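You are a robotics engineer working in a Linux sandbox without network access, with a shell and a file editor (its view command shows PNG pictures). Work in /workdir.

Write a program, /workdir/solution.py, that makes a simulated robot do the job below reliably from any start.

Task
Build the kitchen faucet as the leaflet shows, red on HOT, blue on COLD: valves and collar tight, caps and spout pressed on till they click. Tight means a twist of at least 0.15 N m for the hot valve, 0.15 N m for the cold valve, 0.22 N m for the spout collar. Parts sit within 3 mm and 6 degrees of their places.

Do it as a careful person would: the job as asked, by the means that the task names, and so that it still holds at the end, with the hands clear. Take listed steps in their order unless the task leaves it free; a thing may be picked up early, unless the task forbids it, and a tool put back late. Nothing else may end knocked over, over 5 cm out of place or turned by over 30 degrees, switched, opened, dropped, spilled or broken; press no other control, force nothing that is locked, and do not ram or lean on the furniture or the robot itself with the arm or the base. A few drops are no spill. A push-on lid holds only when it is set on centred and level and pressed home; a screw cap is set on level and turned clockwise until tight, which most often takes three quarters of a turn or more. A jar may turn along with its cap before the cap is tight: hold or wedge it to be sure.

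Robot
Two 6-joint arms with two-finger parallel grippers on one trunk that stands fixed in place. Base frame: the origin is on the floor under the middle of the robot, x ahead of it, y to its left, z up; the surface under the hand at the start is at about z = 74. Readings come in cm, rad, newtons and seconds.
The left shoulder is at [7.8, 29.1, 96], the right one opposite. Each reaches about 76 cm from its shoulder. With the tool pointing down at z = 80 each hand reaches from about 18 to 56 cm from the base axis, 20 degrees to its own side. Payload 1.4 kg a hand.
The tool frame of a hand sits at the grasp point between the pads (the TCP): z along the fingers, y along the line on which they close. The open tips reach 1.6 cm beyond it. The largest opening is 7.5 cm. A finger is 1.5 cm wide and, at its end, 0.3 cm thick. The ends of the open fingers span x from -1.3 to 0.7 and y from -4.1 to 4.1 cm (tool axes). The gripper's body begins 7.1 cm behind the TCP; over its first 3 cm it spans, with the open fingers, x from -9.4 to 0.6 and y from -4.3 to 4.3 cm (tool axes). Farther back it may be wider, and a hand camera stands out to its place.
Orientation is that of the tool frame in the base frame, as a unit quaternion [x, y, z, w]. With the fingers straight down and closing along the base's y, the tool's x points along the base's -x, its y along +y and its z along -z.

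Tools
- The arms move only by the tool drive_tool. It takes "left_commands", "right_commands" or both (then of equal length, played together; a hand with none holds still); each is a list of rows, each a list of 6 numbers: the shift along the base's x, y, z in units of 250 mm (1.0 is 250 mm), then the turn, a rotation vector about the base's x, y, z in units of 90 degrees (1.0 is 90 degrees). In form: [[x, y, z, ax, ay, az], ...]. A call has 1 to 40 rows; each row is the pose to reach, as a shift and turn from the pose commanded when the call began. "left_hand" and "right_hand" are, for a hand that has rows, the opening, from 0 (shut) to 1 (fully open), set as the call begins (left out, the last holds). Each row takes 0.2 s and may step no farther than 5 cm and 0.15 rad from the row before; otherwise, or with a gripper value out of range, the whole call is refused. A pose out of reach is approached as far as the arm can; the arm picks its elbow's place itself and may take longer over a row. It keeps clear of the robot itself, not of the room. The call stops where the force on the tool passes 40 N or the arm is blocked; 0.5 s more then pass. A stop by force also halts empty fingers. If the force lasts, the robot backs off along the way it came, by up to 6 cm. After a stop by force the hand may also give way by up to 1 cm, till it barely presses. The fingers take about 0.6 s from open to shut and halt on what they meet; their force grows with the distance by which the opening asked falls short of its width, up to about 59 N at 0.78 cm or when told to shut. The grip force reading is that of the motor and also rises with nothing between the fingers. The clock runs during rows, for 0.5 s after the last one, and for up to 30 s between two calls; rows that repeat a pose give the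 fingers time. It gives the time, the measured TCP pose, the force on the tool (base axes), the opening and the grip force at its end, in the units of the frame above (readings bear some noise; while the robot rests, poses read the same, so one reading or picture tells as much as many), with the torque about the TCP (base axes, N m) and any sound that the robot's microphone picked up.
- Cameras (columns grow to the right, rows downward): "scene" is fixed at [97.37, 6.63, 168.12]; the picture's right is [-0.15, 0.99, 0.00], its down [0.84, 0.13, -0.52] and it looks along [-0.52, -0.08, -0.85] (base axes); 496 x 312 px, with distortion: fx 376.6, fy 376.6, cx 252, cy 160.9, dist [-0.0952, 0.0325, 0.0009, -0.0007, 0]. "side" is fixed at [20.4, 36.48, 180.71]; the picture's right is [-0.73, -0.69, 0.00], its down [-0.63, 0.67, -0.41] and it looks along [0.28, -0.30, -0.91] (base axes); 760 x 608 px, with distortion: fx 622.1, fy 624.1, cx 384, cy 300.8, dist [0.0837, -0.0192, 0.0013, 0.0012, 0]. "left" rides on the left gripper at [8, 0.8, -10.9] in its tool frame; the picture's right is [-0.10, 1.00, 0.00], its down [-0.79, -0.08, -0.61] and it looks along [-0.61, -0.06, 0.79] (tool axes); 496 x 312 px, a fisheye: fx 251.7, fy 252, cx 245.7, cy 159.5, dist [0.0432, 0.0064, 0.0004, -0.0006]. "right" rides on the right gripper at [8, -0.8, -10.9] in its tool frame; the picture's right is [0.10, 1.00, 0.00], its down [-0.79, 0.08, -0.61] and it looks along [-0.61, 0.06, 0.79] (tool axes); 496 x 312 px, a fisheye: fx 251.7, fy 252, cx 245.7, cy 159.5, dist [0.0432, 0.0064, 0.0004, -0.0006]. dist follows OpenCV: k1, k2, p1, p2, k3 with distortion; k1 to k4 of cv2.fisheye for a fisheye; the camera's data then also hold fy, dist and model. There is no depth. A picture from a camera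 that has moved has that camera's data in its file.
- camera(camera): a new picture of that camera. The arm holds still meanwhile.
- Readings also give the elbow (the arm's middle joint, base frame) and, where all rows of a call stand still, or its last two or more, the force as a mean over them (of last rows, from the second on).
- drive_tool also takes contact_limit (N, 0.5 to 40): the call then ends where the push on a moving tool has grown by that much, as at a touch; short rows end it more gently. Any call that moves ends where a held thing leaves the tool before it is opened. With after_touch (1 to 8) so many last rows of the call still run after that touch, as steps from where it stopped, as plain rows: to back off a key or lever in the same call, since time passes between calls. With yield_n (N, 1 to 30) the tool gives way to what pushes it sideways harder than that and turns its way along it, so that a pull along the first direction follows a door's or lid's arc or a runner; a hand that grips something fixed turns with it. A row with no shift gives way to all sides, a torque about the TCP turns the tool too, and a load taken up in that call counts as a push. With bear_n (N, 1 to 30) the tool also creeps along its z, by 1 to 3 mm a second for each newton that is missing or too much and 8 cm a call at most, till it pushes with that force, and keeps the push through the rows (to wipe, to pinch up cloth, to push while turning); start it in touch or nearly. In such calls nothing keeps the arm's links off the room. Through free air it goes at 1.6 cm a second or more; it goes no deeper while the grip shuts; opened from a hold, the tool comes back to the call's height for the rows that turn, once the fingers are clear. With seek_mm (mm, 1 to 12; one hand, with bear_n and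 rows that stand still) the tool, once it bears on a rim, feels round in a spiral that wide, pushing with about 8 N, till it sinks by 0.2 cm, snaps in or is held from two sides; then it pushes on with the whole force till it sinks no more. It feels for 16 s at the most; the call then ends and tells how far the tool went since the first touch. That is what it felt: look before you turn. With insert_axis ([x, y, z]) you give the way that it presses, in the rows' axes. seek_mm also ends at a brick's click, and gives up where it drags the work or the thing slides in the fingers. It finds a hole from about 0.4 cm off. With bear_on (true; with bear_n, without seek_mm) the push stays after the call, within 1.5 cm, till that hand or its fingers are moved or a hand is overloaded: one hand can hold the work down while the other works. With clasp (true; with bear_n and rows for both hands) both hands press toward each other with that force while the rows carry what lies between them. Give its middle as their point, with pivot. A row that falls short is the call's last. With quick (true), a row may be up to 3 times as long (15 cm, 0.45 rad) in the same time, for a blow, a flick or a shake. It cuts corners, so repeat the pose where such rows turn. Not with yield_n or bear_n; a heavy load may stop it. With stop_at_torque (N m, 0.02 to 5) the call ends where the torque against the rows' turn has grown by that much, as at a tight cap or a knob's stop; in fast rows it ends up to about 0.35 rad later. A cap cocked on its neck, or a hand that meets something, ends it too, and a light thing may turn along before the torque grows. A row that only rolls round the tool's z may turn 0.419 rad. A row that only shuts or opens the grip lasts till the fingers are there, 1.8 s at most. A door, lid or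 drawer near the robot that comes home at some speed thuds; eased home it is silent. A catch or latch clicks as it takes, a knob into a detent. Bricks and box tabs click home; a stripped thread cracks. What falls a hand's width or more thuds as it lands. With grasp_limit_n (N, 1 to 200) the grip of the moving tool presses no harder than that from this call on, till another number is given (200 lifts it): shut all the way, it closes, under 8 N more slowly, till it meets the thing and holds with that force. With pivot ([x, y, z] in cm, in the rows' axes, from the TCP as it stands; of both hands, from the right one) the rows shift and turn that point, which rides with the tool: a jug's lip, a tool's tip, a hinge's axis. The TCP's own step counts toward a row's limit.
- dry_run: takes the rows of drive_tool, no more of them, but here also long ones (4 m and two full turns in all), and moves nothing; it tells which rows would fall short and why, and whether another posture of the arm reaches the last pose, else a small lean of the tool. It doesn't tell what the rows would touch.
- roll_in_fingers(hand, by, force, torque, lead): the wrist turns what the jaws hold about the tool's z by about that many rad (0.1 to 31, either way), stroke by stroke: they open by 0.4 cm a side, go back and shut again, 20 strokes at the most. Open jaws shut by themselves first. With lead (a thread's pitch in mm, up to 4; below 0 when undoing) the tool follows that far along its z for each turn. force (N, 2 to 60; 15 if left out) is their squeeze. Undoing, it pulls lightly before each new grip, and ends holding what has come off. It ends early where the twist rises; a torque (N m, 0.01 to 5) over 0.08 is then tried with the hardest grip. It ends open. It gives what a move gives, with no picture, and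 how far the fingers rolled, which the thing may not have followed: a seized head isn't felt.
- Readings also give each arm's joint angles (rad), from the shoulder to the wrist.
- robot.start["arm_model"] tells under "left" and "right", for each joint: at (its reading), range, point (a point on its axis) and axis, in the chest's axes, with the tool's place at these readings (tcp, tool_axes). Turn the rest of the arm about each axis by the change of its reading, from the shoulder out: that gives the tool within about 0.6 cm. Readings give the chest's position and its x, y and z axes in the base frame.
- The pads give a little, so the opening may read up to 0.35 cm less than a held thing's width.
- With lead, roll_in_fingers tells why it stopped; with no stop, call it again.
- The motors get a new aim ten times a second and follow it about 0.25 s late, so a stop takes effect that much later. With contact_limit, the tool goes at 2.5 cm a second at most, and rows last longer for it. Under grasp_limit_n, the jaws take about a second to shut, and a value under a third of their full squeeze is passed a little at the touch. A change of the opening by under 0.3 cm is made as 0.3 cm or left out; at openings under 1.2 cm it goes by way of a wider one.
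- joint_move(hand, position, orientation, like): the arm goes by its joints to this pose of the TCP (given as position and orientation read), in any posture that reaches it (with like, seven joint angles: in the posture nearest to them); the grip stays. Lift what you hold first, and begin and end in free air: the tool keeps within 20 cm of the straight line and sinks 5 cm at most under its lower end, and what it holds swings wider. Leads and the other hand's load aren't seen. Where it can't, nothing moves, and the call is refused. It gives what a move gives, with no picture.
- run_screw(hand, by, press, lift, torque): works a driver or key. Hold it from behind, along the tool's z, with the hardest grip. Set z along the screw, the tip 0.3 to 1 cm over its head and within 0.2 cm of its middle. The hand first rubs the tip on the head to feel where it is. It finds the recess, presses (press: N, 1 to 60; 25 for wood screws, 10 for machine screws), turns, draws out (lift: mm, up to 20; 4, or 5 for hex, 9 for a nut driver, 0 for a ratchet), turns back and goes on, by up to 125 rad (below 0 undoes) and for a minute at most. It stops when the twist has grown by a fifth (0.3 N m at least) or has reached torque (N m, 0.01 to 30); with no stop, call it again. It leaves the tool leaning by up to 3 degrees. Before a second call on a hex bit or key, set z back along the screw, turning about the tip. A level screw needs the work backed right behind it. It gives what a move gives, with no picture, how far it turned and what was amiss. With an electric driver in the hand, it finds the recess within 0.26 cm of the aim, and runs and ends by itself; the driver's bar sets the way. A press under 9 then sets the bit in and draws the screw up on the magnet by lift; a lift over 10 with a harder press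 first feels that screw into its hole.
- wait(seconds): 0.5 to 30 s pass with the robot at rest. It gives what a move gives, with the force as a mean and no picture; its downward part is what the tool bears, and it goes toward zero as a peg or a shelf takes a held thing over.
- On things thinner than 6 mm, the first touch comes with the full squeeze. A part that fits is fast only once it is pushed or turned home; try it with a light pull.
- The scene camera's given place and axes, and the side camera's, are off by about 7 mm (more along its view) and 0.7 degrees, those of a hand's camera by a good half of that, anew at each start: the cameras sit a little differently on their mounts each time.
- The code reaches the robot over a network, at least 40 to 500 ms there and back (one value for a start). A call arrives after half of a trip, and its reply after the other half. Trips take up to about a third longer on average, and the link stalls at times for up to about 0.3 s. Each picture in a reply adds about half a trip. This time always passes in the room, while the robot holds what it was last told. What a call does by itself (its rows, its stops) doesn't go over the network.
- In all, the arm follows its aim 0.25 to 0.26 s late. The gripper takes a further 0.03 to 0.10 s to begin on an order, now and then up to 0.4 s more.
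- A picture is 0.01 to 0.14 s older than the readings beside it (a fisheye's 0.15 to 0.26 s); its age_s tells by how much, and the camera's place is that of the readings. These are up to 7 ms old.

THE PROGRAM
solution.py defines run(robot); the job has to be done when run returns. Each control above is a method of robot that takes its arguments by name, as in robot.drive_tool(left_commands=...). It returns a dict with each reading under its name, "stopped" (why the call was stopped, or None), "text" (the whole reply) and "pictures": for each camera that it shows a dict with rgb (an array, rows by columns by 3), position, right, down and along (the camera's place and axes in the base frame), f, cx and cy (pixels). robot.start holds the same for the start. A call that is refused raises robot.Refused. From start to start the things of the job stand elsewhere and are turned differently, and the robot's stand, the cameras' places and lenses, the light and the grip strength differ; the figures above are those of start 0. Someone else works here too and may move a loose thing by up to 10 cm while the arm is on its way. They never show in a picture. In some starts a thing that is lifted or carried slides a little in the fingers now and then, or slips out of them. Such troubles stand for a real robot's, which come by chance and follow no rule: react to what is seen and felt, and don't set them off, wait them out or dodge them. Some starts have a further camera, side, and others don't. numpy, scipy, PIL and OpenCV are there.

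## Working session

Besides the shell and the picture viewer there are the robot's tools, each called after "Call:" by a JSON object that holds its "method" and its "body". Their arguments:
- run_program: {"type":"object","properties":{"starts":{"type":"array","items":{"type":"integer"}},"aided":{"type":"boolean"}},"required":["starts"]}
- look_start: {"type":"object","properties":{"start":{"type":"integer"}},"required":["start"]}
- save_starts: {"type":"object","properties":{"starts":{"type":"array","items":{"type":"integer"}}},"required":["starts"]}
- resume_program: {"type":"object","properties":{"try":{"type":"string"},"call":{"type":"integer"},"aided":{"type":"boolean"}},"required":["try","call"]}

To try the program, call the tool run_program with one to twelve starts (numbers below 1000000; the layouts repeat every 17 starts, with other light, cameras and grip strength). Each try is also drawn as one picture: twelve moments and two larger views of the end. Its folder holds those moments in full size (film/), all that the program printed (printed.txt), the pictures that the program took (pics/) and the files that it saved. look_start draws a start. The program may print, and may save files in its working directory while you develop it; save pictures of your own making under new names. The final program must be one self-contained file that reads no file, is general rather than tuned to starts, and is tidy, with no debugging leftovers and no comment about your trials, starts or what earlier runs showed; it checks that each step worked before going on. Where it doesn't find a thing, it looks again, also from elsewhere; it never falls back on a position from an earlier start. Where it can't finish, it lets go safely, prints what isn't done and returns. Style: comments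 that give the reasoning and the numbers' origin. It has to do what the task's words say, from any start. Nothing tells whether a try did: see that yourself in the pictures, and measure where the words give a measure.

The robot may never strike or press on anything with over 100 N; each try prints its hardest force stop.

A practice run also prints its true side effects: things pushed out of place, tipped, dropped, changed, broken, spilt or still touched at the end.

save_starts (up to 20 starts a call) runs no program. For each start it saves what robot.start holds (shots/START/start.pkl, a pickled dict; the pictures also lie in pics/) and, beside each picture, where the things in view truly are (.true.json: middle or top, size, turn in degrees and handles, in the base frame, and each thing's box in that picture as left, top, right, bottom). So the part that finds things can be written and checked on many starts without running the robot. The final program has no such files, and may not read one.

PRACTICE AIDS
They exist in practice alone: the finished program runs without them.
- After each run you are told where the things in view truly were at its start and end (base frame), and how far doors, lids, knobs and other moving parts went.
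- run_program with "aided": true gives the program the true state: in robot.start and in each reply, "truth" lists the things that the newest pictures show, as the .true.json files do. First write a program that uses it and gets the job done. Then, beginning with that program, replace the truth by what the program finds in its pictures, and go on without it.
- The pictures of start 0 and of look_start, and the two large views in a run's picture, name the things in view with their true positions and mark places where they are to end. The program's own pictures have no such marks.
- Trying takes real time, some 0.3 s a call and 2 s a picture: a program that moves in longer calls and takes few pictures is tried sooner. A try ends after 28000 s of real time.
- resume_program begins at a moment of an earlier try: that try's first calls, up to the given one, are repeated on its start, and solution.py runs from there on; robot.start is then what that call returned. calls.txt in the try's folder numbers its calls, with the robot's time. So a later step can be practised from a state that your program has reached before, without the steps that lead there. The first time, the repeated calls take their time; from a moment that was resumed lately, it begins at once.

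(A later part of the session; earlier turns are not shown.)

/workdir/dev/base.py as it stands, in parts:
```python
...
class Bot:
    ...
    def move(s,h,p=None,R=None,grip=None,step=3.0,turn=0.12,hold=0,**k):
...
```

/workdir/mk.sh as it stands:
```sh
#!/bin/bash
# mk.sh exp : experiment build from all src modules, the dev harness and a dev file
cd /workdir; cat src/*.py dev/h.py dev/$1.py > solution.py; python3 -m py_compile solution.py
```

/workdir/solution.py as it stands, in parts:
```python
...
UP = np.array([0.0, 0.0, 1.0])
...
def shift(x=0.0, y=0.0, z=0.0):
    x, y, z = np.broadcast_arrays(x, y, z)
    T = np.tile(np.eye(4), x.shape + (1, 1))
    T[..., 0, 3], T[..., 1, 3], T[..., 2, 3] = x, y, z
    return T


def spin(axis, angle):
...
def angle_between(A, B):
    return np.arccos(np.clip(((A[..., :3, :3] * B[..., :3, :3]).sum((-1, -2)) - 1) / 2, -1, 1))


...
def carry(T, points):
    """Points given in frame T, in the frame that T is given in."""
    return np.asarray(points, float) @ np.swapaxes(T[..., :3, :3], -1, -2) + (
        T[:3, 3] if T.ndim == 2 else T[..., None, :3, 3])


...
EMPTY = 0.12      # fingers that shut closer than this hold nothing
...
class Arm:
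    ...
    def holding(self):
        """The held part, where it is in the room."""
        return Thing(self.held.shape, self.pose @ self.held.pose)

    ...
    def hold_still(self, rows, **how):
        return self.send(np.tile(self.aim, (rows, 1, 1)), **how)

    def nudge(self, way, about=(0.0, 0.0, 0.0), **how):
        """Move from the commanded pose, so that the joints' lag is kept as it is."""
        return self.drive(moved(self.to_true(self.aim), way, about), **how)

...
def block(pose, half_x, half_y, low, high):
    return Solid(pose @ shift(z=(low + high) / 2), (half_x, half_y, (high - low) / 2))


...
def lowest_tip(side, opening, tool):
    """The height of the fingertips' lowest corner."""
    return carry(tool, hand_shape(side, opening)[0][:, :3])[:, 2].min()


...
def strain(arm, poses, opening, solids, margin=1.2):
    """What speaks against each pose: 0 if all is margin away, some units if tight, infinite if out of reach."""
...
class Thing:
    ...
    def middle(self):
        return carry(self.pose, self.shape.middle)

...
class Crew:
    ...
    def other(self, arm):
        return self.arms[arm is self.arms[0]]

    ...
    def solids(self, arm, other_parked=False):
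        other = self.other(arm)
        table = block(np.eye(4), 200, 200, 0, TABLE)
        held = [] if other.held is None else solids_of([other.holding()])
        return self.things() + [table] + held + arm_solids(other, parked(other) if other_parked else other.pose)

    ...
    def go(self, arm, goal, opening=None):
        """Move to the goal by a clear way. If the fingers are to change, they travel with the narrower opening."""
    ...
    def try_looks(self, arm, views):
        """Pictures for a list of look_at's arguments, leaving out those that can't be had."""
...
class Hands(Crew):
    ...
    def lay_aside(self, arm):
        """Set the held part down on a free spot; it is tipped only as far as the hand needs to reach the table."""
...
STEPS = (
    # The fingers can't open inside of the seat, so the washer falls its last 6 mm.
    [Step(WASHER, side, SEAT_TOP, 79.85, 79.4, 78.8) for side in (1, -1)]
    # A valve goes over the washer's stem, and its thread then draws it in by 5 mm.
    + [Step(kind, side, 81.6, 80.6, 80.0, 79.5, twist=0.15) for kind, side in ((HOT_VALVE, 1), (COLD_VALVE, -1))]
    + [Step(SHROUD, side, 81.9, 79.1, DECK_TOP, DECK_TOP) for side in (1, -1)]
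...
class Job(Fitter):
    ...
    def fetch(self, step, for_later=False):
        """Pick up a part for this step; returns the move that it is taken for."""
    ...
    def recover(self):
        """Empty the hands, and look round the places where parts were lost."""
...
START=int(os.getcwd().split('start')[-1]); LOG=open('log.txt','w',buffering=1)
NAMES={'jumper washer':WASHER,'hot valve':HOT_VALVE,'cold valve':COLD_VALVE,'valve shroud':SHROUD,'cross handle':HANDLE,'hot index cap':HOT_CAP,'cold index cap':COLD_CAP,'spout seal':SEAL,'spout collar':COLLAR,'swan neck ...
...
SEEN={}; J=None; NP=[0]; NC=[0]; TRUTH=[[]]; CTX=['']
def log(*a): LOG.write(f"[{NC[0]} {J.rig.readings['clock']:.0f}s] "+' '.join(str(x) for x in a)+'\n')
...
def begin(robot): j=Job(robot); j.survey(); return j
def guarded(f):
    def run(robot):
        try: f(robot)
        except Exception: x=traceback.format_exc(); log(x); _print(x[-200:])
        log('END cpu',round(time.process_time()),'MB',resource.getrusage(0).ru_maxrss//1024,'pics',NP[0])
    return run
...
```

```bash
cd /workdir && cat dev/h.py dev/g7.py dev/g8.py; ls v/cache*; cat src/40_see.py
```

```text
# ---------------------------------------------------------------- dev harness
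import os,pickle,time,traceback,resource
np.set_printoptions(precision=2,suppress=True,linewidth=200)
START=int(os.getcwd().split('start')[-1]); LOG=open('log.txt','w',buffering=1)
NAMES={'jumper washer':WASHER,'hot valve':HOT_VALVE,'cold valve':COLD_VALVE,'valve shroud':SHROUD,'cross handle':HANDLE,'hot index cap':HOT_CAP,'cold index cap':COLD_CAP,'spout seal':SEAL,'spout collar':COLLAR,'swan neck spout':SPOUT}
BY={k.name:k for k in PARTS}
FAU=[(53.5,0),(48.5,0),(38.5,-5),(43.5,-5),(43.5,5),(53.5,-5),(53.5,5),(43.5,-5),(38.5,5),(53.5,5),(48.5,5),(53.5,0),(53.5,5),(53.5,-5),(43.5,0),(43.5,0),(53.5,5)][START%17]
SEEN={}; J=None; NP=[0]; NC=[0]; TRUTH=[[]]; CTX=['']
def log(*a): LOG.write(f"[{NC[0]} {J.rig.readings['clock']:.0f}s] "+' '.join(str(x) for x in a)+'\n')
def pack(t): return t and (t.shape.name,t.pose)
def state(j):
    s=j.scene
    return dict(cal={a.name:(a.errors,a.fingertips) for a in j.arms},held={a.name:pack(a.held) for a in j.arms},scene=s and (s.faucet.pose,s.spout_board,s.valve_board,s.leaflet,[pack(q) for q in s.loose],[pack(q) for q in s.built],s.hot_is_left))
def restore(j,d):
    for a in j.arms: a.errors,a.fingertips=d['cal'][a.name]
    F,sb,vb,lf,L,B,h=d['scene']; s=j.scene=Scene(F); s.spout_board,s.valve_board,s.leaflet,s.hot_is_left=sb,vb,lf,h
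    s.loose=[Thing(BY[n],T) for n,T in L]; [setattr(q,'rating',.9) for q in s.loose]; s.built=[Thing(BY[n],T) for n,T in B]
def versus(q):
    "estimate minus truth of the middle, in the true frame"
    G=shift(*FAU)@inverse(J.scene.faucet.pose); m=carry(G,q.middle); c=[t for t in TRUTH[0] if NAMES.get(t['name']) is q.shape]
    if not c: return 'no truth'
    t=min(c,key=lambda t:distance(t['centre'],m)); return f"err {m-t['centre']} tilt {math.degrees(math.acos(np.clip(q.pose[2,2],-1,1))):.0f}/{t['tilt']} true {t['centre']} yaw {t['yaw']}"
_call=Rig.call
def call(s,name,**k):
    r=_call(s,name,**k); NC[0]+=1
    if name=='camera':
        NP[0]+=1; TRUTH[0]=r.get('truth') or []; SEEN.update({(t['name'],k):t for t in TRUTH[0] if t['name'] in NAMES for k in [[u for u in TRUTH[0] if u['name']==t['name']].index(t)]}); p=dict(r['pictures'][k['camera']]); p['rgb']=cv2.imencode('.png',p['rgb'])[1]
        pickle.dump(dict(cam=k['camera'],tag=CTX[0],n=NP[0],call=NC[0],pic=p,r={a:b for a,b in s.readings.items() if a not in('pictures','text','arm_model','truth')},truth=r.get('truth'),state=state(J)),open(f'snap{NP[0]:04d}.pkl','wb'))
    else:
        x=[l for l in r['text'].split('\n') if 'heard' in l or 'reach' in l]
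        if x or (r['stopped'] and 'asked' not in r['stopped']): log('   !',r['stopped'],*[l[:200] for l in x])
    return r
Rig.call=call
def traced(cls,name,show):
    f=getattr(cls,name)
    def g(s,*a,**k):
        old=CTX[0]; CTX[0]=name
        try: r=f(s,*a,**k)
        except Setback as e: log('  ',name,'SETBACK',e); raise
        finally: CTX[0]=old
        x=show(s,r,*a,**k)
        if x: log('  ',name,x)
        return r
    setattr(cls,name,g)
def tl(T): return round(math.degrees(math.acos(np.clip(-T[2,2],-1,1))))
def sup(q): return ' '.join(f'{f.support:.2f}/{f.count}' for f in q.fits)
def names(L): return [(q.shape.name,round(float(q.rating),2),np.round(q.middle,1).tolist()) for q in L]
traced(Job,'next_move',lambda s,m,part,step,*a,**k: f"{part.shape.name} "+('NONE' if m.arm is None else f"{m.arm.name} grip {HANDLING[part.shape].grips.index(m.grip)} cost {m.cost:.1f} tilt {tl(m.pick)}>{tl(m.put)} from {part.middle} rest {None if m.rest is None else (place_of(m.rest),upright(m.rest))}"))
traced(Job,'inspect',lambda s,r,part,arm: f"pic {NP[0]} {r[0].rating:.2f} {sup(r[0])} moved {r[0].middle-part.middle} {versus(r[0])}")
_search=Job.search; WHOLE=[0]; MAXWHOLE=[2]
def search(s,p,near=None,**k):
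    if near is None and NP[0]>40:
        WHOLE[0]+=1
        if WHOLE[0]>MAXWHOLE[0]: raise Defeat('dev: too many searches')
    before=list(s.scene.loose); m=[x.name for x in s.scene.missing()]; CTX[0]='search'; _search(s,p,near,**k)
    log(f"   search pic {NP[0]} for {m} near {near} {k} found {names([q for q in s.scene.loose if q not in before])} truth",[(t['name'],t['centre'],t['tilt']) for t in SEEN.values() if NAMES[t['name']].name in m])
Job.search=search
traced(Job,'take',lambda s,r,m,part,p: f"pic {NP[0]} {SUP[0][-1]} width {m.arm.width} force {m.arm.reading('grasp_force')} hold {place_of(m.arm.held.pose)}")
traced(Job,'set_down',lambda s,r,*a: 'ok')
traced(Job,'lay_aside',lambda s,r,*a: 'ok')
traced(Job,'measure',lambda s,r,arm,step,**k: f"pic {NP[0]} d {r:.2f} off {s.sideways(arm,step)[:2]} z {arm.holding().pose[2,3]:.2f} hold {place_of(arm.held.pose)} {SUP[0][-1-bool(k.get('may_have_slid')):]} {versus(arm.holding())}")
traced(Job,'check',lambda s,r,arm,step,p=None: f"pic {NP[0]} {'BLIND ' if p is None else ''}{r[1]} rating {r[0].rating:.2f} {sup(r[0])} off {place_of(r[0].pose)-place_of(s.goal(step,step.release if step.twist else step.seated))} {versus(Thing(step.kind,r[0].pose))}")
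traced(Job,'strokes',lambda s,r,*a: f"{r[0].name} {np.array(r[1:])}")
traced(Job,'screw',lambda s,r,*a: f"tight")
traced(Job,'insert',lambda s,r,*a: None)
traced(Job,'holds_twist',lambda s,r,arm,c,t: f"{r} need {t:.2f} {TR[-6:]}")
traced(Job,'approach',lambda s,r,arm,g: not r and f"FAILED {place_of(arm.pose)-place_of(g)}")
SUP=[[]]; TR=[]; _loc=Thing.located
def located(s,*a,**k):
    r=_loc(s,*a,**k); SUP[0]=(SUP[0]+[sup(r)])[-4:]; return r
Thing.located=located
TRACE=open('trace.pkl','wb'); SINK=[None]; _send=Arm.send
def send(s,poses,**k):
    a0=s.aim; r=_send(s,poses,**k)
    pickle.dump(dict(n=NC[0],ctx=CTX[0],arm=s.name,a0=a0,aim=poses[-1],rows=len(poses),k=k,ok=r,read=s.read_pose(),true=s.pose,q=s.reading('joint angles'),f=s.reading('force'),t=s.reading('ft_torque'),w=s.width,clock=s.rig.readings['clock']),TRACE); TRACE.flush()
    TR.append(s.reading('ft_torque')[2])
    if SINK[0] is not None: SINK[0].append(f"{zof(s):.2f}/{s.reading('force')[2]:.0f}")
    if 'stop_at_torque' in k: STROKES.append(f"{'' if r else '!'}{s.reading('ft_torque')[2]:.2f}/{s.reading('force')[2]:.0f}/{s.pose[2,3]:.2f}/{s.width}")
    return r
STROKES=[]; _screw=Job.screw
def screw(s,*a):
    try: return _screw(s,*a)
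    finally: log('     strokes',*STROKES); STROKES.clear()
Job.screw=screw
def zof(a): return a.holding().pose[2,3] if a.held else carry(a.pose,[.13,0,TIP])[2]
Arm.send=send; _sink=Job.sink
def sink(s,arm,depth,push,*a,**k):
    SINK[0]=[f"{zof(arm):.2f}/{arm.reading('force')[2]:.0f}"]
    try: return _sink(s,arm,depth,push,*a,**k)
    finally: log(f'   sink {depth:.2f} {push}',*(SINK[0] if len(SINK[0])<14 else SINK[0][:3]+['..']+SINK[0][-10:]),'' if arm.held is None else f'foot {place_of(inverse(s.scene.faucet.pose)@arm.holding().pose)[:2]}'); SINK[0]=None
Job.sink=sink; _do=Job.do
def do(s,step): log('STEP',step.name); return _do(s,step)
Job.do=do
_print=print
def print(*a): log('>>',*a); _print(*[str(x)[:90] for x in a])
_survey=Job.survey; FRESH=[False]
def survey(j):
    f=f'/workdir/v/cache{START}.pkl'
    if os.path.exists(f) and not FRESH[0]: return restore(j,pickle.load(open(f,'rb')))
    _survey(j); log('survey',NP[0],'faucet',j.scene.faucet.pose[:2,3]-FAU,j.scene.hot_is_left,'missing',[k.name for k in j.scene.missing()],'cpu',round(time.process_time()))
    log('loose',[(q.shape.name,round(float(q.rating),2)) for q in j.scene.loose])
    pickle.dump(state(j),open(f,'wb'))
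Job.survey=survey; _init=Job.__init__
def init(j,robot):
    global J
    pickle.dump(dict(robot.start),open('start.pkl','wb')); _init(j,robot); J=j
Job.__init__=init
def begin(robot): j=Job(robot); j.survey(); return j
def guarded(f):
    def run(robot):
        try: f(robot)
        except Exception: x=traceback.format_exc(); log(x); _print(x[-200:])
        log('END cpu',round(time.process_time()),'MB',resource.getrusage(0).ru_maxrss//1024,'pics',NP[0])
    return run
traced(Job,'ease_down',lambda s,r,step,seal: f"{r.name} high {-unit(seal.pose[:3,2]*[1,1,0])} tool y {r.pose[:3,1]} tilt {tl(r.pose)}")
_press=Job.press
def press(s,arm,push):
    SINK[0]=[f"{zof(arm):.2f}/{arm.reading('force')[2]:.0f}"]; c=s.rig.clicks
    try: return _press(s,arm,push)
    finally: log(f'   press {push} click {s.rig.clicks-c}',*(SINK[0] if len(SINK[0])<16 else SINK[0][:4]+['..']+SINK[0][-11:]),f'foot {place_of(inverse(s.scene.faucet.pose)@arm.holding().pose)[:2]}'); SINK[0]=None
Job.press=press
_sq=Job.square_up
def square_up(s,step,spout):
    _tl=Job.try_looks
    def tlk(s,*a):
        y=math.degrees(heading((inverse(s.goal(step,0))@spout.pose)[:,0])); r=_tl(s,*a)
        log('   square: believed',round(y,1),'pics',NP[0],'truth',[(t['yaw'],t['centre']) for t in TRUTH[0] if 'swan' in t['name']]); return r
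    Job.try_looks=tlk; CTX[0]='square'
    try: return _sq(s,step,spout)
    finally: Job.try_looks=_tl; log('   square end',round(math.degrees(heading((inverse(s.goal(step,0))@spout.pose)[:,0])),1),SUP[0][-1])
Job.square_up=square_up

# the whole job; about half of the parts are let go on their way, to practise the recovery
FRESH[0]=True; MAXWHOLE[0]=6
RNG=np.random.default_rng(START); DROP={s:RNG.random()<0.55 and s.kind is not SPOUT for s in STEPS}; _go=Job.go
def go(s,arm,goal,*a,**k):
    if arm.held is not None and s.current is not None and arm.held.shape is s.current.kind and DROP[s.current] and CTX[0]!='lay_aside':
        DROP[s.current]=False
        pts=carry(arm.held.pose,HANDLING[arm.held.shape].points[::3]); poses,lack=route(arm,arm.pose,goal,s.solids(arm),np.c_[pts,np.full(len(pts),.3)],s.scene.hazard)
        n=max(1,min(len(poses)-1,int(len(poses)*RNG.uniform(0.1,0.95))))
        arm.drive(poses[:n],step=1.8,turn=.14); arm.hold_still(3,opening=min(arm.width+2.5,7.5)); arm.slipped=True
        log('dev drop at',arm.holding().middle); raise Setback('dev drop '+s.current.name)
    return _go(s,arm,goal,*a,**k)
Job.go=go
run=guarded(run)

def run(robot):
    from PIL import Image
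    j=begin(robot); a,o=j.arms; goal=a.to_true(pickle.load(open('/workdir/v/aim76.pkl','rb')))
    j.park(o); j.go(a,backed(goal,4.5),opening=7.5)
    ok=j.approach(a,goal); log('ok',ok,place_of(a.pose)-place_of(goal))
    for k in range(4):
        a.nudge(-0.2*UP,rest=2); log(place_of(a.pose)-place_of(goal),a.reading('force'),a.reading('ft_torque'))
    for c in robot.start['pictures']:
        Image.fromarray(robot.camera(camera=c)['pictures'][c]['rgb']).save(f'my_{c}.png')
    j.look(a)
    pics=[]
    for pt in (carry(goal,(0,0,1)),carry(goal,(-9,0,-6)),carry(goal,(8,0,-12))):
        try:
            tool,cost=j.viewpoint_for(o,np.array([pt]),1.1,20,0.0); log('view',cost); j.go(o,tool); j.look(o)
        except Setback as e: log(e)
    a.drive(backed(goal,5))
run=guarded(run)
v/cache0.pkl
v/cache1.pkl
v/cache10.pkl
v/cache17.pkl
v/cache18.pkl
v/cache2.pkl
v/cache21.pkl
v/cache23.pkl
v/cache25.pkl
v/cache26.pkl
v/cache27.pkl
v/cache28.pkl
v/cache29.pkl
v/cache3.pkl
v/cache30.pkl
v/cache31.pkl
v/cache32.pkl
v/cache33.pkl
v/cache34.pkl
v/cache35.pkl
v/cache36.pkl
v/cache37.pkl
v/cache38.pkl
v/cache39.pkl
v/cache4.pkl
v/cache40.pkl
v/cache41.pkl
v/cache42.pkl
v/cache43.pkl
v/cache46.pkl
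v/cache5.pkl
v/cache51.pkl
v/cache52.pkl
v/cache53.pkl
v/cache54.pkl
v/cache55.pkl
v/cache56.pkl
v/cache57.pkl
v/cache58.pkl
v/cache59.pkl
v/cache6.pkl
v/cache60.pkl
v/cache61.pkl
v/cache62.pkl
v/cache63.pkl
v/cache64.pkl
v/cache65.pkl
v/cache66.pkl
v/cache67.pkl
v/cache68.pkl
v/cache69.pkl
v/cache7.pkl
v/cache70.pkl
v/cache71.pkl
v/cache72.pkl
v/cache73.pkl
v/cache74.pkl
v/cache75.pkl
v/cache76.pkl
v/cache77.pkl
v/cache78.pkl
v/cache79.pkl
v/cache8.pkl
v/cache80.pkl
v/cache81.pkl
v/cache82.pkl
v/cache83.pkl
v/cache84.pkl
v/cache85.pkl
v/cache86.pkl


# ------------------------------------------------------------------ pictures

CAMERA_PITCH = math.radians(37.6)    # the hand cameras look this far off the fingers' direction
TOP, WOOD, BRASS, RED, BLUE, BLACK, PALE = range(7)     # materials; PALE is chrome, paper or wall


def ramp(x, low, high):
    return np.clip((x - low) / (high - low), 0, 1)


def sample(image, pixels):
    """The image's values at these pixels; 0 outside of it. Bytes stand for shares from 0 to 1."""
    shape = pixels.shape[:-1] + image.shape[2:]
    if not pixels.size:
        return np.zeros(shape, np.float32)
    grid = pixels.astype(np.float32).reshape(-1, pixels.shape[-2], 2)
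    values = cv2.remap(image, grid[..., 0], grid[..., 1], cv2.INTER_LINEAR).reshape(shape)
    return values / np.float32(255) if image.dtype == np.uint8 else values


class Picture:
    """A picture of a hand camera, with where that camera was."""

    def __init__(self, arm, data):
        self.arm, self.opening, self.read_tool = arm, arm.width, arm.read_pose()
        self.rgb = np.asarray(data["rgb"])
        self.focal, self.middle = np.array([data["f"], data["fy"]]), np.array([data["cx"], data["cy"]])
        self.lens = np.asarray(data["dist"], float)
        self.reckon()

    @property
    def smooth(self):
        return cv2.GaussianBlur(self.rgb.astype(np.float32), (0, 0), 0.6)

    def reckon(self):
        """Work out the camera's pose from the arm's readings; play is how good that is (cm)."""
        self.put(self.arm.to_true(self.read_tool) @ self.arm.mount, 0.12)
        self.free, self.plain = self.hand_masks()

    def put(self, pose, play):
        self.pose, self.play, self.tool = pose, play, pose @ inverse(self.arm.mount)
        self.own_hand = [Fingers(self.opening, self.tool)]

    def project(self, points):
        """Pixels of points, by OpenCV's fisheye model."""
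        local = (points - place_of(self.pose)) @ self.pose[:3, :3]
        off_axis = np.hypot(local[..., 0], local[..., 1]) + 1e-9
        angle = np.arctan2(off_axis, local[..., 2])
        bent = angle * np.polyval(np.r_[self.lens[::-1], 1.0], np.minimum(angle, 1.4) ** 2)
        return self.middle + self.focal * local[..., :2] * (bent / off_axis)[..., None]

    def hand_masks(self):
        """Two masks: 0 where the hand's own fingers and body are, and 0 where their edges are."""
        free, plain = np.full((2,) + self.rgb.shape[:2], 255, np.uint8)
        body = [(FINGER_NEAR_EDGE, y, -6.0) for y in np.linspace(-6.5, 6.5, 8)] + [(-9, 14, -9), (-9, -14, -9)]
        outlines = [np.round(self.project(carry(self.tool, piece))).astype(np.int32)
                    for piece in [body] + Fingers(self.opening).outlines]
        for outline in outlines:
            cv2.fillPoly(free, [outline], 0.0)
        cv2.polylines(cv2.fillPoly(plain, outlines[:1], 0.0), outlines, False, 0.0)
        return [cv2.erode(mask, np.ones((size, size)), borderValue=0) for mask, size in ((free, 5), (plain, 3))]

    def materials(self):
        """How much each pixel looks like each material.

        Ratios of the colour channels don't change in shadows, and taken against those of the
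        blue table they don't change with the camera's colour cast either."""
        logs = np.log(self.smooth + 4)
        warm = logs[..., 0] - logs[..., 2]
        green = logs[..., 1] - (logs[..., 0] + logs[..., 2]) / 2
        light = logs.mean(2)
        seen = self.free > 0
        table = seen & (warm < np.percentile(warm[seen], 3) + 0.15)
        warm, green, light = (c - np.median(c[table]) for c in (warm, green, light))
        coloured = ramp(warm, 0.5, 0.9)
        brass = ramp(green, 0.1, 0.25) * coloured
        red = ramp(-green, 0.2, 0.45) * ramp(warm, 0.3, 0.7)
        blue = ramp(-warm, 0.25, 0.55)
        black = ramp(-light, 0.6, 1.1) * (1 - np.maximum(coloured, blue))
        top = (1 - ramp(np.abs(warm), 0.1, 0.25)) * (1 - black) * (1 - ramp(light, 0.35, 0.6))
        wood = coloured * (1 - np.maximum(brass, red))
        pale = ramp(1 - top - black - blue - cv2.dilate(coloured, np.ones((3, 3))), 0, 1) * ramp(light, -0.5, -0.1)
        return (255 * np.dstack([top, wood, brass, red, blue, black, pale])).astype(np.uint8)


def viewpoint(arm, target, azimuth, slant, away):
    """Tool poses whose camera sees target from that side, slant off the vertical and away cm off.

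    The target comes into the picture's upper part, which the fingers leave free."""
    tool = pointing(azimuth, slant - CAMERA_PITCH + 0.38)
    camera = target - away * pointing(azimuth, slant)[..., :3, 2]
    return shift(*np.moveaxis(camera - place_of(tool @ arm.mount), -1, 0)) @ tool
```

```bash
cd /workdir && cat src/30_plan.py src/20_arm.py
```

```text
# ------------------------------------------------------------------ keeping clear

class Solid:
    """A box, or a cylinder round its z, given by the pose of its middle and its half sizes."""

    def __init__(self, pose, half, is_round=False):
        self.pose, self.half, self.is_round = pose, np.array(half, float), is_round

    def beyond(self, points):
        """How far the points lie outside along each of its axes."""
        x, y, z = np.abs(self.pose[:3, :3].T @ points.reshape(-1, 3).T - (place_of(self.pose) @ self.pose[:3, :3])[:, None])
        x, y = (np.sqrt(x * x + y * y), 0 * y) if self.is_round else (x, y)
        return [(way - half).reshape(points.shape[:-1]) for way, half in zip((x, y, z), self.half)]

    def gap(self, points):
        x, y, z = self.beyond(points)
        return np.sqrt(sum(np.maximum(way, 0) ** 2 for way in (x, y, z))) + np.minimum(np.maximum(np.maximum(x, y), z), 0)

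    def contains(self, points):
        x, y, z = self.beyond(points)
        return (x < -0.05) & (y < -0.05) & (z < -0.05)

    def edges(self, eye, spacing):
        return np.zeros((0, 12))


def block(pose, half_x, half_y, low, high):
    return Solid(pose @ shift(z=(low + high) / 2), (half_x, half_y, (high - low) / 2))


def drum(pose, radius, low, high):
    return Solid(pose @ shift(z=(low + high) / 2), (radius, radius, (high - low) / 2), True)


def placed(pose, solids):
    """Copies of the solids, carried by pose; none if there is no pose."""
    return [] if pose is None else [Solid(pose @ solid.pose, solid.half, solid.is_round) for solid in solids]


# The shelf that the arms stand on, their shoulders and the mast between them, as the cameras
# show them, with the centimetre or two that the robot keeps away from them.
PLATFORM = block(shift(3.5), 13.6, 45.5, 78.7, 87.6)
TRUNK = [PLATFORM, block(shift(3.5), 14.6, 45.5, 86.5, 88.5), drum(shift(-5.5), 6.0, 86.0, 200.0)] + [
    drum(shift(6.0, 30.0 * side), 6.0, 86.0, 104.0) for side in (-1, 1)]

# A finger is a triangular plate, as the hand's own camera shows it. Rows: tool z, x of its far
# edge, and how far its inner and its outer face lie beyond the pad (cm).
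FINGER = np.array([[1.57, -0.41, 0.0, 0.27], [0.6, -1.26, 0.0, 0.45], [-0.45, -2.23, 0.04, 0.65],
                   [-1.2, -2.93, 0.09, 0.79], [-2.7, -4.33, 0.2, 1.44], [-4.5, -7.5, 0.3, 2.22],
                   [-5.3, -10.0, 0.3, 2.42], [-6.2, -10.0, 0.3, 2.43]])
FINGER_NEAR_EDGE = 0.67
TIP = FINGER[0, 0]


def hand_shape(side, opening):
    """The gripper as groups of balls (x, y, z, radius) in its tool frame: tips, fingers, body, camera."""
    rows = []
    for z, far, _, thick in FINGER:
        across = np.linspace(far, FINGER_NEAR_EDGE, 2 + int(-far / 1.6))
        rows.append([(x, sign * (opening / 2 + thick), z, 0) for x in across for sign in (-1, 1)]
                    + [(x, sign * opening / 2, z, 0) for x in across[[0, -1]] for sign in (-1, 1)])
    body = [(x, y, -8.3, 1.3) for x in np.linspace(-8.4, -0.6, 5) for y in (-3.1, -1, 1, 3.1)]
    body += [(x, y * opening, -5.3, 0) for x in (-10, 0.6) for y in (-0.25, 0, 0.25)]      # the racks between the fingers
    motor = [(-4.4, 0, z, 3.0) for z in (-11, -14, -17, -20)]
    camera = [(x, 0.4 * side, -12, 0.6) for x in (0, 2, 4, 6)] + [(8.7, 0.8 * side, -11.8, 1.7)]
    return [np.array(group, float) for group in (rows[0], rows[1], sum(rows[2:5], []), sum(rows[5:], body), motor, camera)]


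def lowest_tip(side, opening, tool):
    """The height of the fingertips' lowest corner."""
    return carry(tool, hand_shape(side, opening)[0][:, :3])[:, 2].min()


WRIST_BALLS = np.array([[3.0, 0, 0, 3.4], [6.0, 0, 0, 3.4], [4.0, 0, 4.0, 3.4], [0, 0, 7.4, 4.5]])
FOREARM_BALLS = np.array([[0.0, 0, 0, 4.5]] + [[x, 0, 6.0, 3.5] for x in (6, 10, 14, 18, 22)])


def arm_solids(arm, tool):
    """An arm at this tool pose as an obstacle, with the 2 cm that the robot keeps between its arms."""
    side, q = arm.side, solve_joints(arm.side, tool)[0]
    links = [block(tool @ shift(-3.0), 6.0, 6.5, -7.0, 3.0), block(tool @ shift(0.5), 12.0, 6.3, -15.0, -5.0),
             drum(tool @ shift(-4.4), 5.0, -25.0, -7.0), block(wrist_link(side, q) @ shift(2.5), 9.0, 5.5, -5.5, 13.0),
             block(forearm_link(side, q) @ shift(11.0), 17.0, 5.5, -2.0, 11.5), block(upper_link(side, q), 6.5, 6.5, 0.0, UPPER_ARM)]
    return [Solid(link.pose, link.half + arm.rig.berth, link.is_round) for link in links]


def gaps(arm, poses, opening, solids, load=None):
    """Least distance, up to 3 cm, of the arm and its load (balls in the tool frame) to each solid, at each pose.

    The fingers' ends are meant to come close to things, so their distances count severalfold."""
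    q = solve_joints(arm.side, poses)[0]
    groups = [(poses, balls, scale) for balls, scale in zip(hand_shape(arm.side, opening), (3.5, 2, 1, 1, 1, 1))]
    groups += [(wrist_link(arm.side, q), WRIST_BALLS, 1), (forearm_link(arm.side, q), FOREARM_BALLS, 1)]
    groups += [] if load is None else [(poses, load, 1)]
    result = np.full((len(poses), len(solids)), 3.0)
    for frames, balls, scale in groups:
        middle = balls[:, :3].mean(0)
        size = (np.linalg.norm(balls[:, :3] - middle, axis=1) + balls[:, 3]).max()
        middles = carry(frames, [middle])[:, 0]
        for k, solid in enumerate(solids):
            near = solid.gap(middles) < size + 3 / scale
            if near.any():
                gap = (solid.gap(carry(frames[near], balls[:, :3])) - balls[:, 3]).min(1)
                result[near, k] = np.minimum(result[near, k], gap * scale)
    return result


def strain(arm, poses, opening, solids, margin=1.2):
    """What speaks against each pose: 0 if all is margin away, some units if tight, infinite if out of reach."""
    room = arm.room(poses)
    cost = np.full(room.shape, np.inf)
    able = room > 0.04
    gap = gaps(arm, poses[able], opening, solids)
    cost[able] = ((np.maximum(margin - gap, 0) ** 2).sum(1) + 20 * np.maximum(0.3 - gap, 0).sum(1)
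                  + 10 * np.maximum(0.3 - room[able], 0) ** 2)
    return cost


def detours(arm, start, goal, laden):
    """Lists of poses that a way from start to goal may pass, the plainest first."""
    def lifted(T, height, reach=99):
        out = place_of(T)[:2] - arm_base(arm.side)[:2]
        return shift(*-unit(out) * max(0.0, np.linalg.norm(out) - reach), max(0.0, height - T[2, 3])) @ T

    # Up, across and down; where that isn't enough, the arm is drawn in and the hand drawn back as well.
    for back, reach, height in itertools.product((0.0, 6.0), (99, 40, 28), (0, 81, 85, 89, 93, 98, 104, 112)):
        first, last = backed(start, back), backed(goal, back)
        yield [first, lifted(first, height, reach), lifted(last, height, reach), last]
    # A load may also go round things, and stay low till it is near its goal.
    halfway = forward(arm.side, solve_joints(arm.side, np.array([start, goal]))[0].mean(0))
    across = np.cross(UP, place_of(goal) - place_of(start))
    for aside, height in itertools.product((0.0, 0.15, -0.15, 0.3, -0.3, 0.5, -0.5) * laden, start[2, 3] + np.array([0, 2, 4, 6.5, 9])):
        middle = halfway.copy()
        middle[:3, 3] = np.r_[((place_of(start) + place_of(goal)) / 2 + aside * across)[:2], height]
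        back = (place_of(middle) - place_of(goal)) * [1, 1, 0]
        near = shift(*unit(back) * min(np.linalg.norm(back), 11.0)) @ goal
        end = [raised(near, height - goal[2, 3]), near] if height < goal[2, 3] - 2 else [lifted(goal, height)]
        yield [lifted(start, height), middle] + end


def route(arm, start, goal, solids, load=None, hazard=None):
    """Poses from start to goal along the first detour that is clear, or else the clearest one,
    and how much room is lacking on it (cm). Between its corners the joints turn evenly.
    With a load, the detours are tried in the order of their hazard(places of the load)."""
    ends, limits = solve_joints(arm.side, np.array([start, goal]))[0], (JOINT_RANGE + [0.1, -0.1]).T
    limits[0, 2] = FOREARM_BEND + 0.45      # at full stretch the arm lags far, and its force can't be reckoned

    def within_limits(q):
        low, high = limits + joint_errors(q, arm.errors)
        low, high = np.minimum(low, ends.min(0)), np.maximum(high, ends.max(0))
        # Shoulder and wrist make up for a further bend of the elbow, so that the hand only draws in.
        return np.clip(q + max(low[2] - q[2], 0.0) * np.array([0, -0.5, 1, -0.5, 0, 0]), low, high)

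    def way(detour):
        corners = [ends[0], *map(within_limits, solve_joints(arm.side, np.array(detour))[0]), ends[1]]
        legs = [np.linspace(a, b, 2 + int(np.abs(b - a).max() / 0.04))[1:] for a, b in zip(corners, corners[1:])]
        return forward(arm.side, np.concatenate(legs))

    ways, best = map(way, detours(arm, start, goal, load is not None)), None
    if load is not None:
        ways = sorted(ways, key=lambda poses: hazard(carry(poses, [load[:, :3].mean(0)])[:, 0]))
    for poses in ways:
        gap = gaps(arm, np.r_[poses, [start, goal]], arm.opening, solids, load)
        # The ends may be tight; the need for room grows with the distance from them.
        needs = [np.minimum(tight, 0.5) + 0.3 * (np.linalg.norm(place_of(poses) - place_of(T), axis=1)
                                                 + 10 * angle_between(T, poses))[:, None] for T, tight in zip((start, goal), gap[-2:])]
        lack = (np.minimum(np.minimum(*needs), 2.2) - gap[:-2]).max()
        lack += 5 * max(0.0, (np.minimum(gap[-2:].min(0), 0.4) - gap[:-2]).max() - 0.2)      # a touch is worse still
        if best is None or lack < best[1] - 0.1:
            best = poses, lack
        if lack < 0.1:
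            break
    return thinned(start, best[0]), best[1]


def thinned(start, poses):
    """Leave out poses while the steps stay under 3.4 cm and 0.135 rad, which one row can do."""
    kept, last = [], start
    for pose, following in zip(poses, poses[1:]):
        if distance(place_of(last), place_of(following)) > 3.4 or angle_between(last, following) > 0.135:
            kept.append(pose)
            last = pose
    return np.array(kept + [poses[-1]])


# ------------------------------------------------------------------ moving an arm

FULL_OPENING = 7.5
EMPTY = 0.12      # fingers that shut closer than this hold nothing
# Set-up errors of an arm, as one vector: joint zero offsets (degrees), sag of the joints
# under the arm's weight (degrees at full lever), shift (cm) and turn (degrees) of its camera.
OFFSETS, SAG, CAMERA_SHIFT, CAMERA_TURN = slice(0, 6), slice(6, 10), slice(10, 13), slice(13, 16)
ERROR_SPREAD = np.r_[[1.5] * 6, [0.4] * 4, 0.25, 0.25, 0.45, [0.4] * 3]


def joint_errors(q, errors):
    """True minus read joint angles."""
    upper = q[..., 1]
    fore = upper + q[..., 2] - math.pi / 2
    hand = fore + q[..., 3] - math.pi / 2
    # Horizontal levers (cm) of the three links, weighted by the mass that each joint bears.
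    r1, r2, r3 = UPPER_ARM * np.sin(upper), 24.5 * np.cos(fore) + 6 * np.sin(fore), -12 * np.sin(hand)
    load = np.stack([(r1 + 0.7 * r2 + 0.3 * r3) / 30, (r2 + 0.5 * r3) / 25, r3 / 12,
                     np.cos(q[..., 4]) * np.cos(hand)], -1)
    degrees = errors[OFFSETS] + np.zeros_like(q)
    degrees[..., 1:5] += errors[SAG] * load
    return np.radians(degrees)


class Setback(Exception):
    """Something didn't go as planned, and the step has to be taken up anew."""


def heard(reply, sound):
    return any("heard" in line and sound in line for line in reply["text"].splitlines())


class Rig:
    """Makes the robot's calls and keeps its latest readings."""

    def __init__(self, robot):
        self.robot, self.readings = robot, robot.start
        self.clicks = 0          # how often a part has been heard to click home
        self.pops = []           # where the moving hand was when one was heard to come loose
        self.berth = 0.0         # extra room (cm) between the arms, once the robot has found them too close

    def call(self, name, **arguments):
        try:
            reply = getattr(self.robot, name)(**arguments)
        except self.robot.Refused as refusal:
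            raise Setback(f"a call was refused: {refusal}") from refusal
        if "clock" in reply:
            self.readings = reply
        self.clicks += heard(reply, "snap") or heard(reply, "click")
        self.berth = min(self.berth + 1.0 * ("meet the other arm" in reply["text"]), 3.0)
        return reply


class Arm:
    """One arm. Its methods take and give true poses; the readings' errors are dealt with here."""

    def __init__(self, rig, name):
        self.rig, self.name, self.side = rig, name, SIDES[name]
        self.errors, self.fingertips = np.zeros(len(ERROR_SPREAD)), None
        self.aim = self.read_pose()          # the pose last commanded, as the robot reckons it
        self.opening = self.width
        self.held = self.grip = None         # the part in the hand, with its pose in the tool frame, and how it is held
        self.slipped = False                 # whether that part has been felt to leave it
        camera = rig.robot.start["pictures"][name]
        axes = np.array([camera["right"], camera["down"], camera["along"]], float).T
        self.given_mount = inverse(self.aim) @ frame(camera["position"], Rotation.from_matrix(axes).as_rotvec())

    def reading(self, what):
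        return self.rig.readings[f"{self.name}_{what}"]

    def read_pose(self):
        return frame(self.reading("position"), Rotation.from_quat(self.reading("orientation")).as_rotvec())

    def to_true(self, T):
        q = solve_joints(self.side, T)[0]
        return forward(self.side, q + joint_errors(q, self.errors))

    def to_read(self, T):
        q = solve_joints(self.side, T)[0]
        return forward(self.side, q - joint_errors(q, self.errors))

    @property
    def pose(self):
        return self.to_true(self.read_pose())

    @property
    def mount(self):
        """The camera's pose in the tool frame."""
        return self.given_mount @ frame(self.errors[CAMERA_SHIFT], np.radians(self.errors[CAMERA_TURN]))

    @property
    def width(self):
        return self.reading("gripper_width")

    def holding(self):
        """The held part, where it is in the room."""
        return Thing(self.held.shape, self.pose @ self.held.pose)

    def room(self, T):
        """How far (rad) poses are from the arm's limits; 10 cm of stretch count as one rad."""
        q, stretch = solve_joints(self.side, T)
        q = q - joint_errors(q, self.errors)
        inside = np.minimum(q - JOINT_RANGE[:, 0], JOINT_RANGE[:, 1] - q).min(-1)
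        return np.minimum(inside, stretch / 10)

    def rows(self, poses):
        steps = (place_of(poses) - place_of(self.aim)) / 25
        return np.c_[steps, rotvec_between(self.aim, poses) / (math.pi / 2)].tolist()

    def send(self, poses, opening=None, **how):
        """One drive_tool call through these read poses. Tells whether it got to the last."""
        how[f"{self.name}_commands"] = self.rows(poses)
        if opening is not None:
            self.opening = min(opening, FULL_OPENING)
            how[f"{self.name}_hand"] = self.opening / FULL_OPENING
        reply = self.rig.call("drive_tool", **how)
        if self.held is not None and "left the tool" in (reply["stopped"] or ""):
            self.slipped = True
        if heard(reply, "pop"):
            self.rig.pops.append(place_of(self.pose))
        # After a stop or a pose out of reach, the robot goes on from where it is.
        self.aim = self.read_pose() if reply["stopped"] or "out of reach" in reply["text"] else poses[-1]
        return not reply["stopped"] and distance(place_of(self.aim), place_of(poses[-1])) < 1.0

    def drive(self, goals, step=3.0, turn=0.12, rest=0, **how):
        """Go through the true poses in straight lines, by step cm and turn rad a row at most."""
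        poses, last = [], self.aim
        for goal in self.to_read(np.reshape(goals, (-1, 4, 4))):
            way, about = place_of(goal) - place_of(last), rotvec_between(last, goal)
            count = max(1, math.ceil(max(np.linalg.norm(way) / step, np.linalg.norm(about) / turn)))
            poses += [moved(last, way * k / count, about * k / count) for k in range(1, count + 1)]
            last = goal
        poses = np.array(poses + [last] * rest)
        while len(poses):
            # A row's turn is counted from the call's start, so keep that under half a turn.
            too_far = np.linalg.norm(rotvec_between(self.aim, poses[:40]), axis=1) > 2.8
            count = int(np.argmax(too_far)) if too_far.any() else 40
            if not self.send(poses[:count], **how):
                return False
            poses = poses[count:]
        return True

    def hold_still(self, rows, **how):
        return self.send(np.tile(self.aim, (rows, 1, 1)), **how)

    def nudge(self, way, about=(0.0, 0.0, 0.0), **how):
        """Move from the commanded pose, so that the joints' lag is kept as it is."""
        return self.drive(moved(self.to_true(self.aim), way, about), **how)

    def settle(self, goal, within=0.06):
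        """Take out the millimetres by which the sticking joints rest off their aim, sideways
        above all. Tells whether the hand is then at the goal, or something holds it off."""
        for _ in range(6):
            way, about = place_of(goal) - place_of(self.pose), rotvec_between(self.pose, goal)
            if np.linalg.norm(way * [1, 1, 0.4]) < within or distance(place_of(self.aim), place_of(self.read_pose())) > 0.9:
                break
            self.nudge(0.6 * way, 0.6 * about * (np.linalg.norm(about) > 0.015))
        return distance(place_of(self.pose), place_of(goal)) < 0.3
```

```bash
cd /workdir && cat > dev/g9.py <<'E'

# parts are let go low over the faucet, and pictures are taken from all round
def run(robot):
    j=begin(robot); rng=np.random.default_rng(START); s=j.scene
    order=[0,2,3,8,9,1,4,6,10,11]; p=np.array([3,3,3,2,2,2,1,1.5,1,1.]); 
    for k in rng.choice(order,4,replace=False,p=p/p.sum()):
        step=STEPS[k]
        try:
            j.unseen=[]; move=j.fetch(step); a=move.arm
            j.unseen=[block(s.faucet.pose,5,15,0,82.5)]
            part=a.holding(); low=carry(part.pose,part.shape.body)[:,2].min(); low=min(low,lowest_tip(a.side,a.width+2.5,a.pose))
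            best=None
            at=carry(s.faucet.pose,(rng.uniform(-3,2),rng.uniform(-12,12),83.0))
            puts=np.array([shift(*at)@spin(Z,yaw)@shift(*-part.middle[:2],-low)@a.pose for yaw in np.radians(np.arange(-180,180,20))])
            c=strain(a,puts,7.5,j.solids(a))+0.2*angle_between(puts,a.pose)
            if c.min()>30: j.lay_aside(a); j.recover(); continue
            j.go(a,puts[c.argmin()]); log('drop',step.name,a.holding().middle); a.hold_still(4,opening=min(a.width+2.5,7.5)); a.held=None
            a.nudge(5*UP)
            j.unseen=[block(s.faucet.pose,40,50,0,81),block(s.faucet.pose,7,17,0,87)]
            pics=[]; n0=NP[0]
            for arm in (a,j.other(a)):
                for az,sl in ((-0.9,0.7),(0,0.1),(0.9,0.6)):
                    CTX[0]='stray'; pics+=j.try_looks(arm,[(carry(s.faucet.pose,[(0,arm.side*y,80) for y in (-6,4,14)]),sl,23,{'azimuth':az*arm.side,'unlike':pics})])
            log('STRAY',step.kind.name,n0+1,NP[0],[(t['name'],t['centre'],t['tilt']) for t in SEEN.values() if NAMES[t['name']] is step.kind])
        except (Setback,Defeat) as e:
            log('fail',e)
            for a in j.arms:
                if a.held is not None and (a.slipped or a.width<EMPTY): a.held=None; a.slipped=False; a.nudge(3*UP)
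                elif a.held is not None: j.lay_aside(a); s.lost=[]
run=guarded(run)
E
./mk.sh g9; python3 -c "import ast;ast.parse(open('solution.py').read())"
```

```text
(no output)
```

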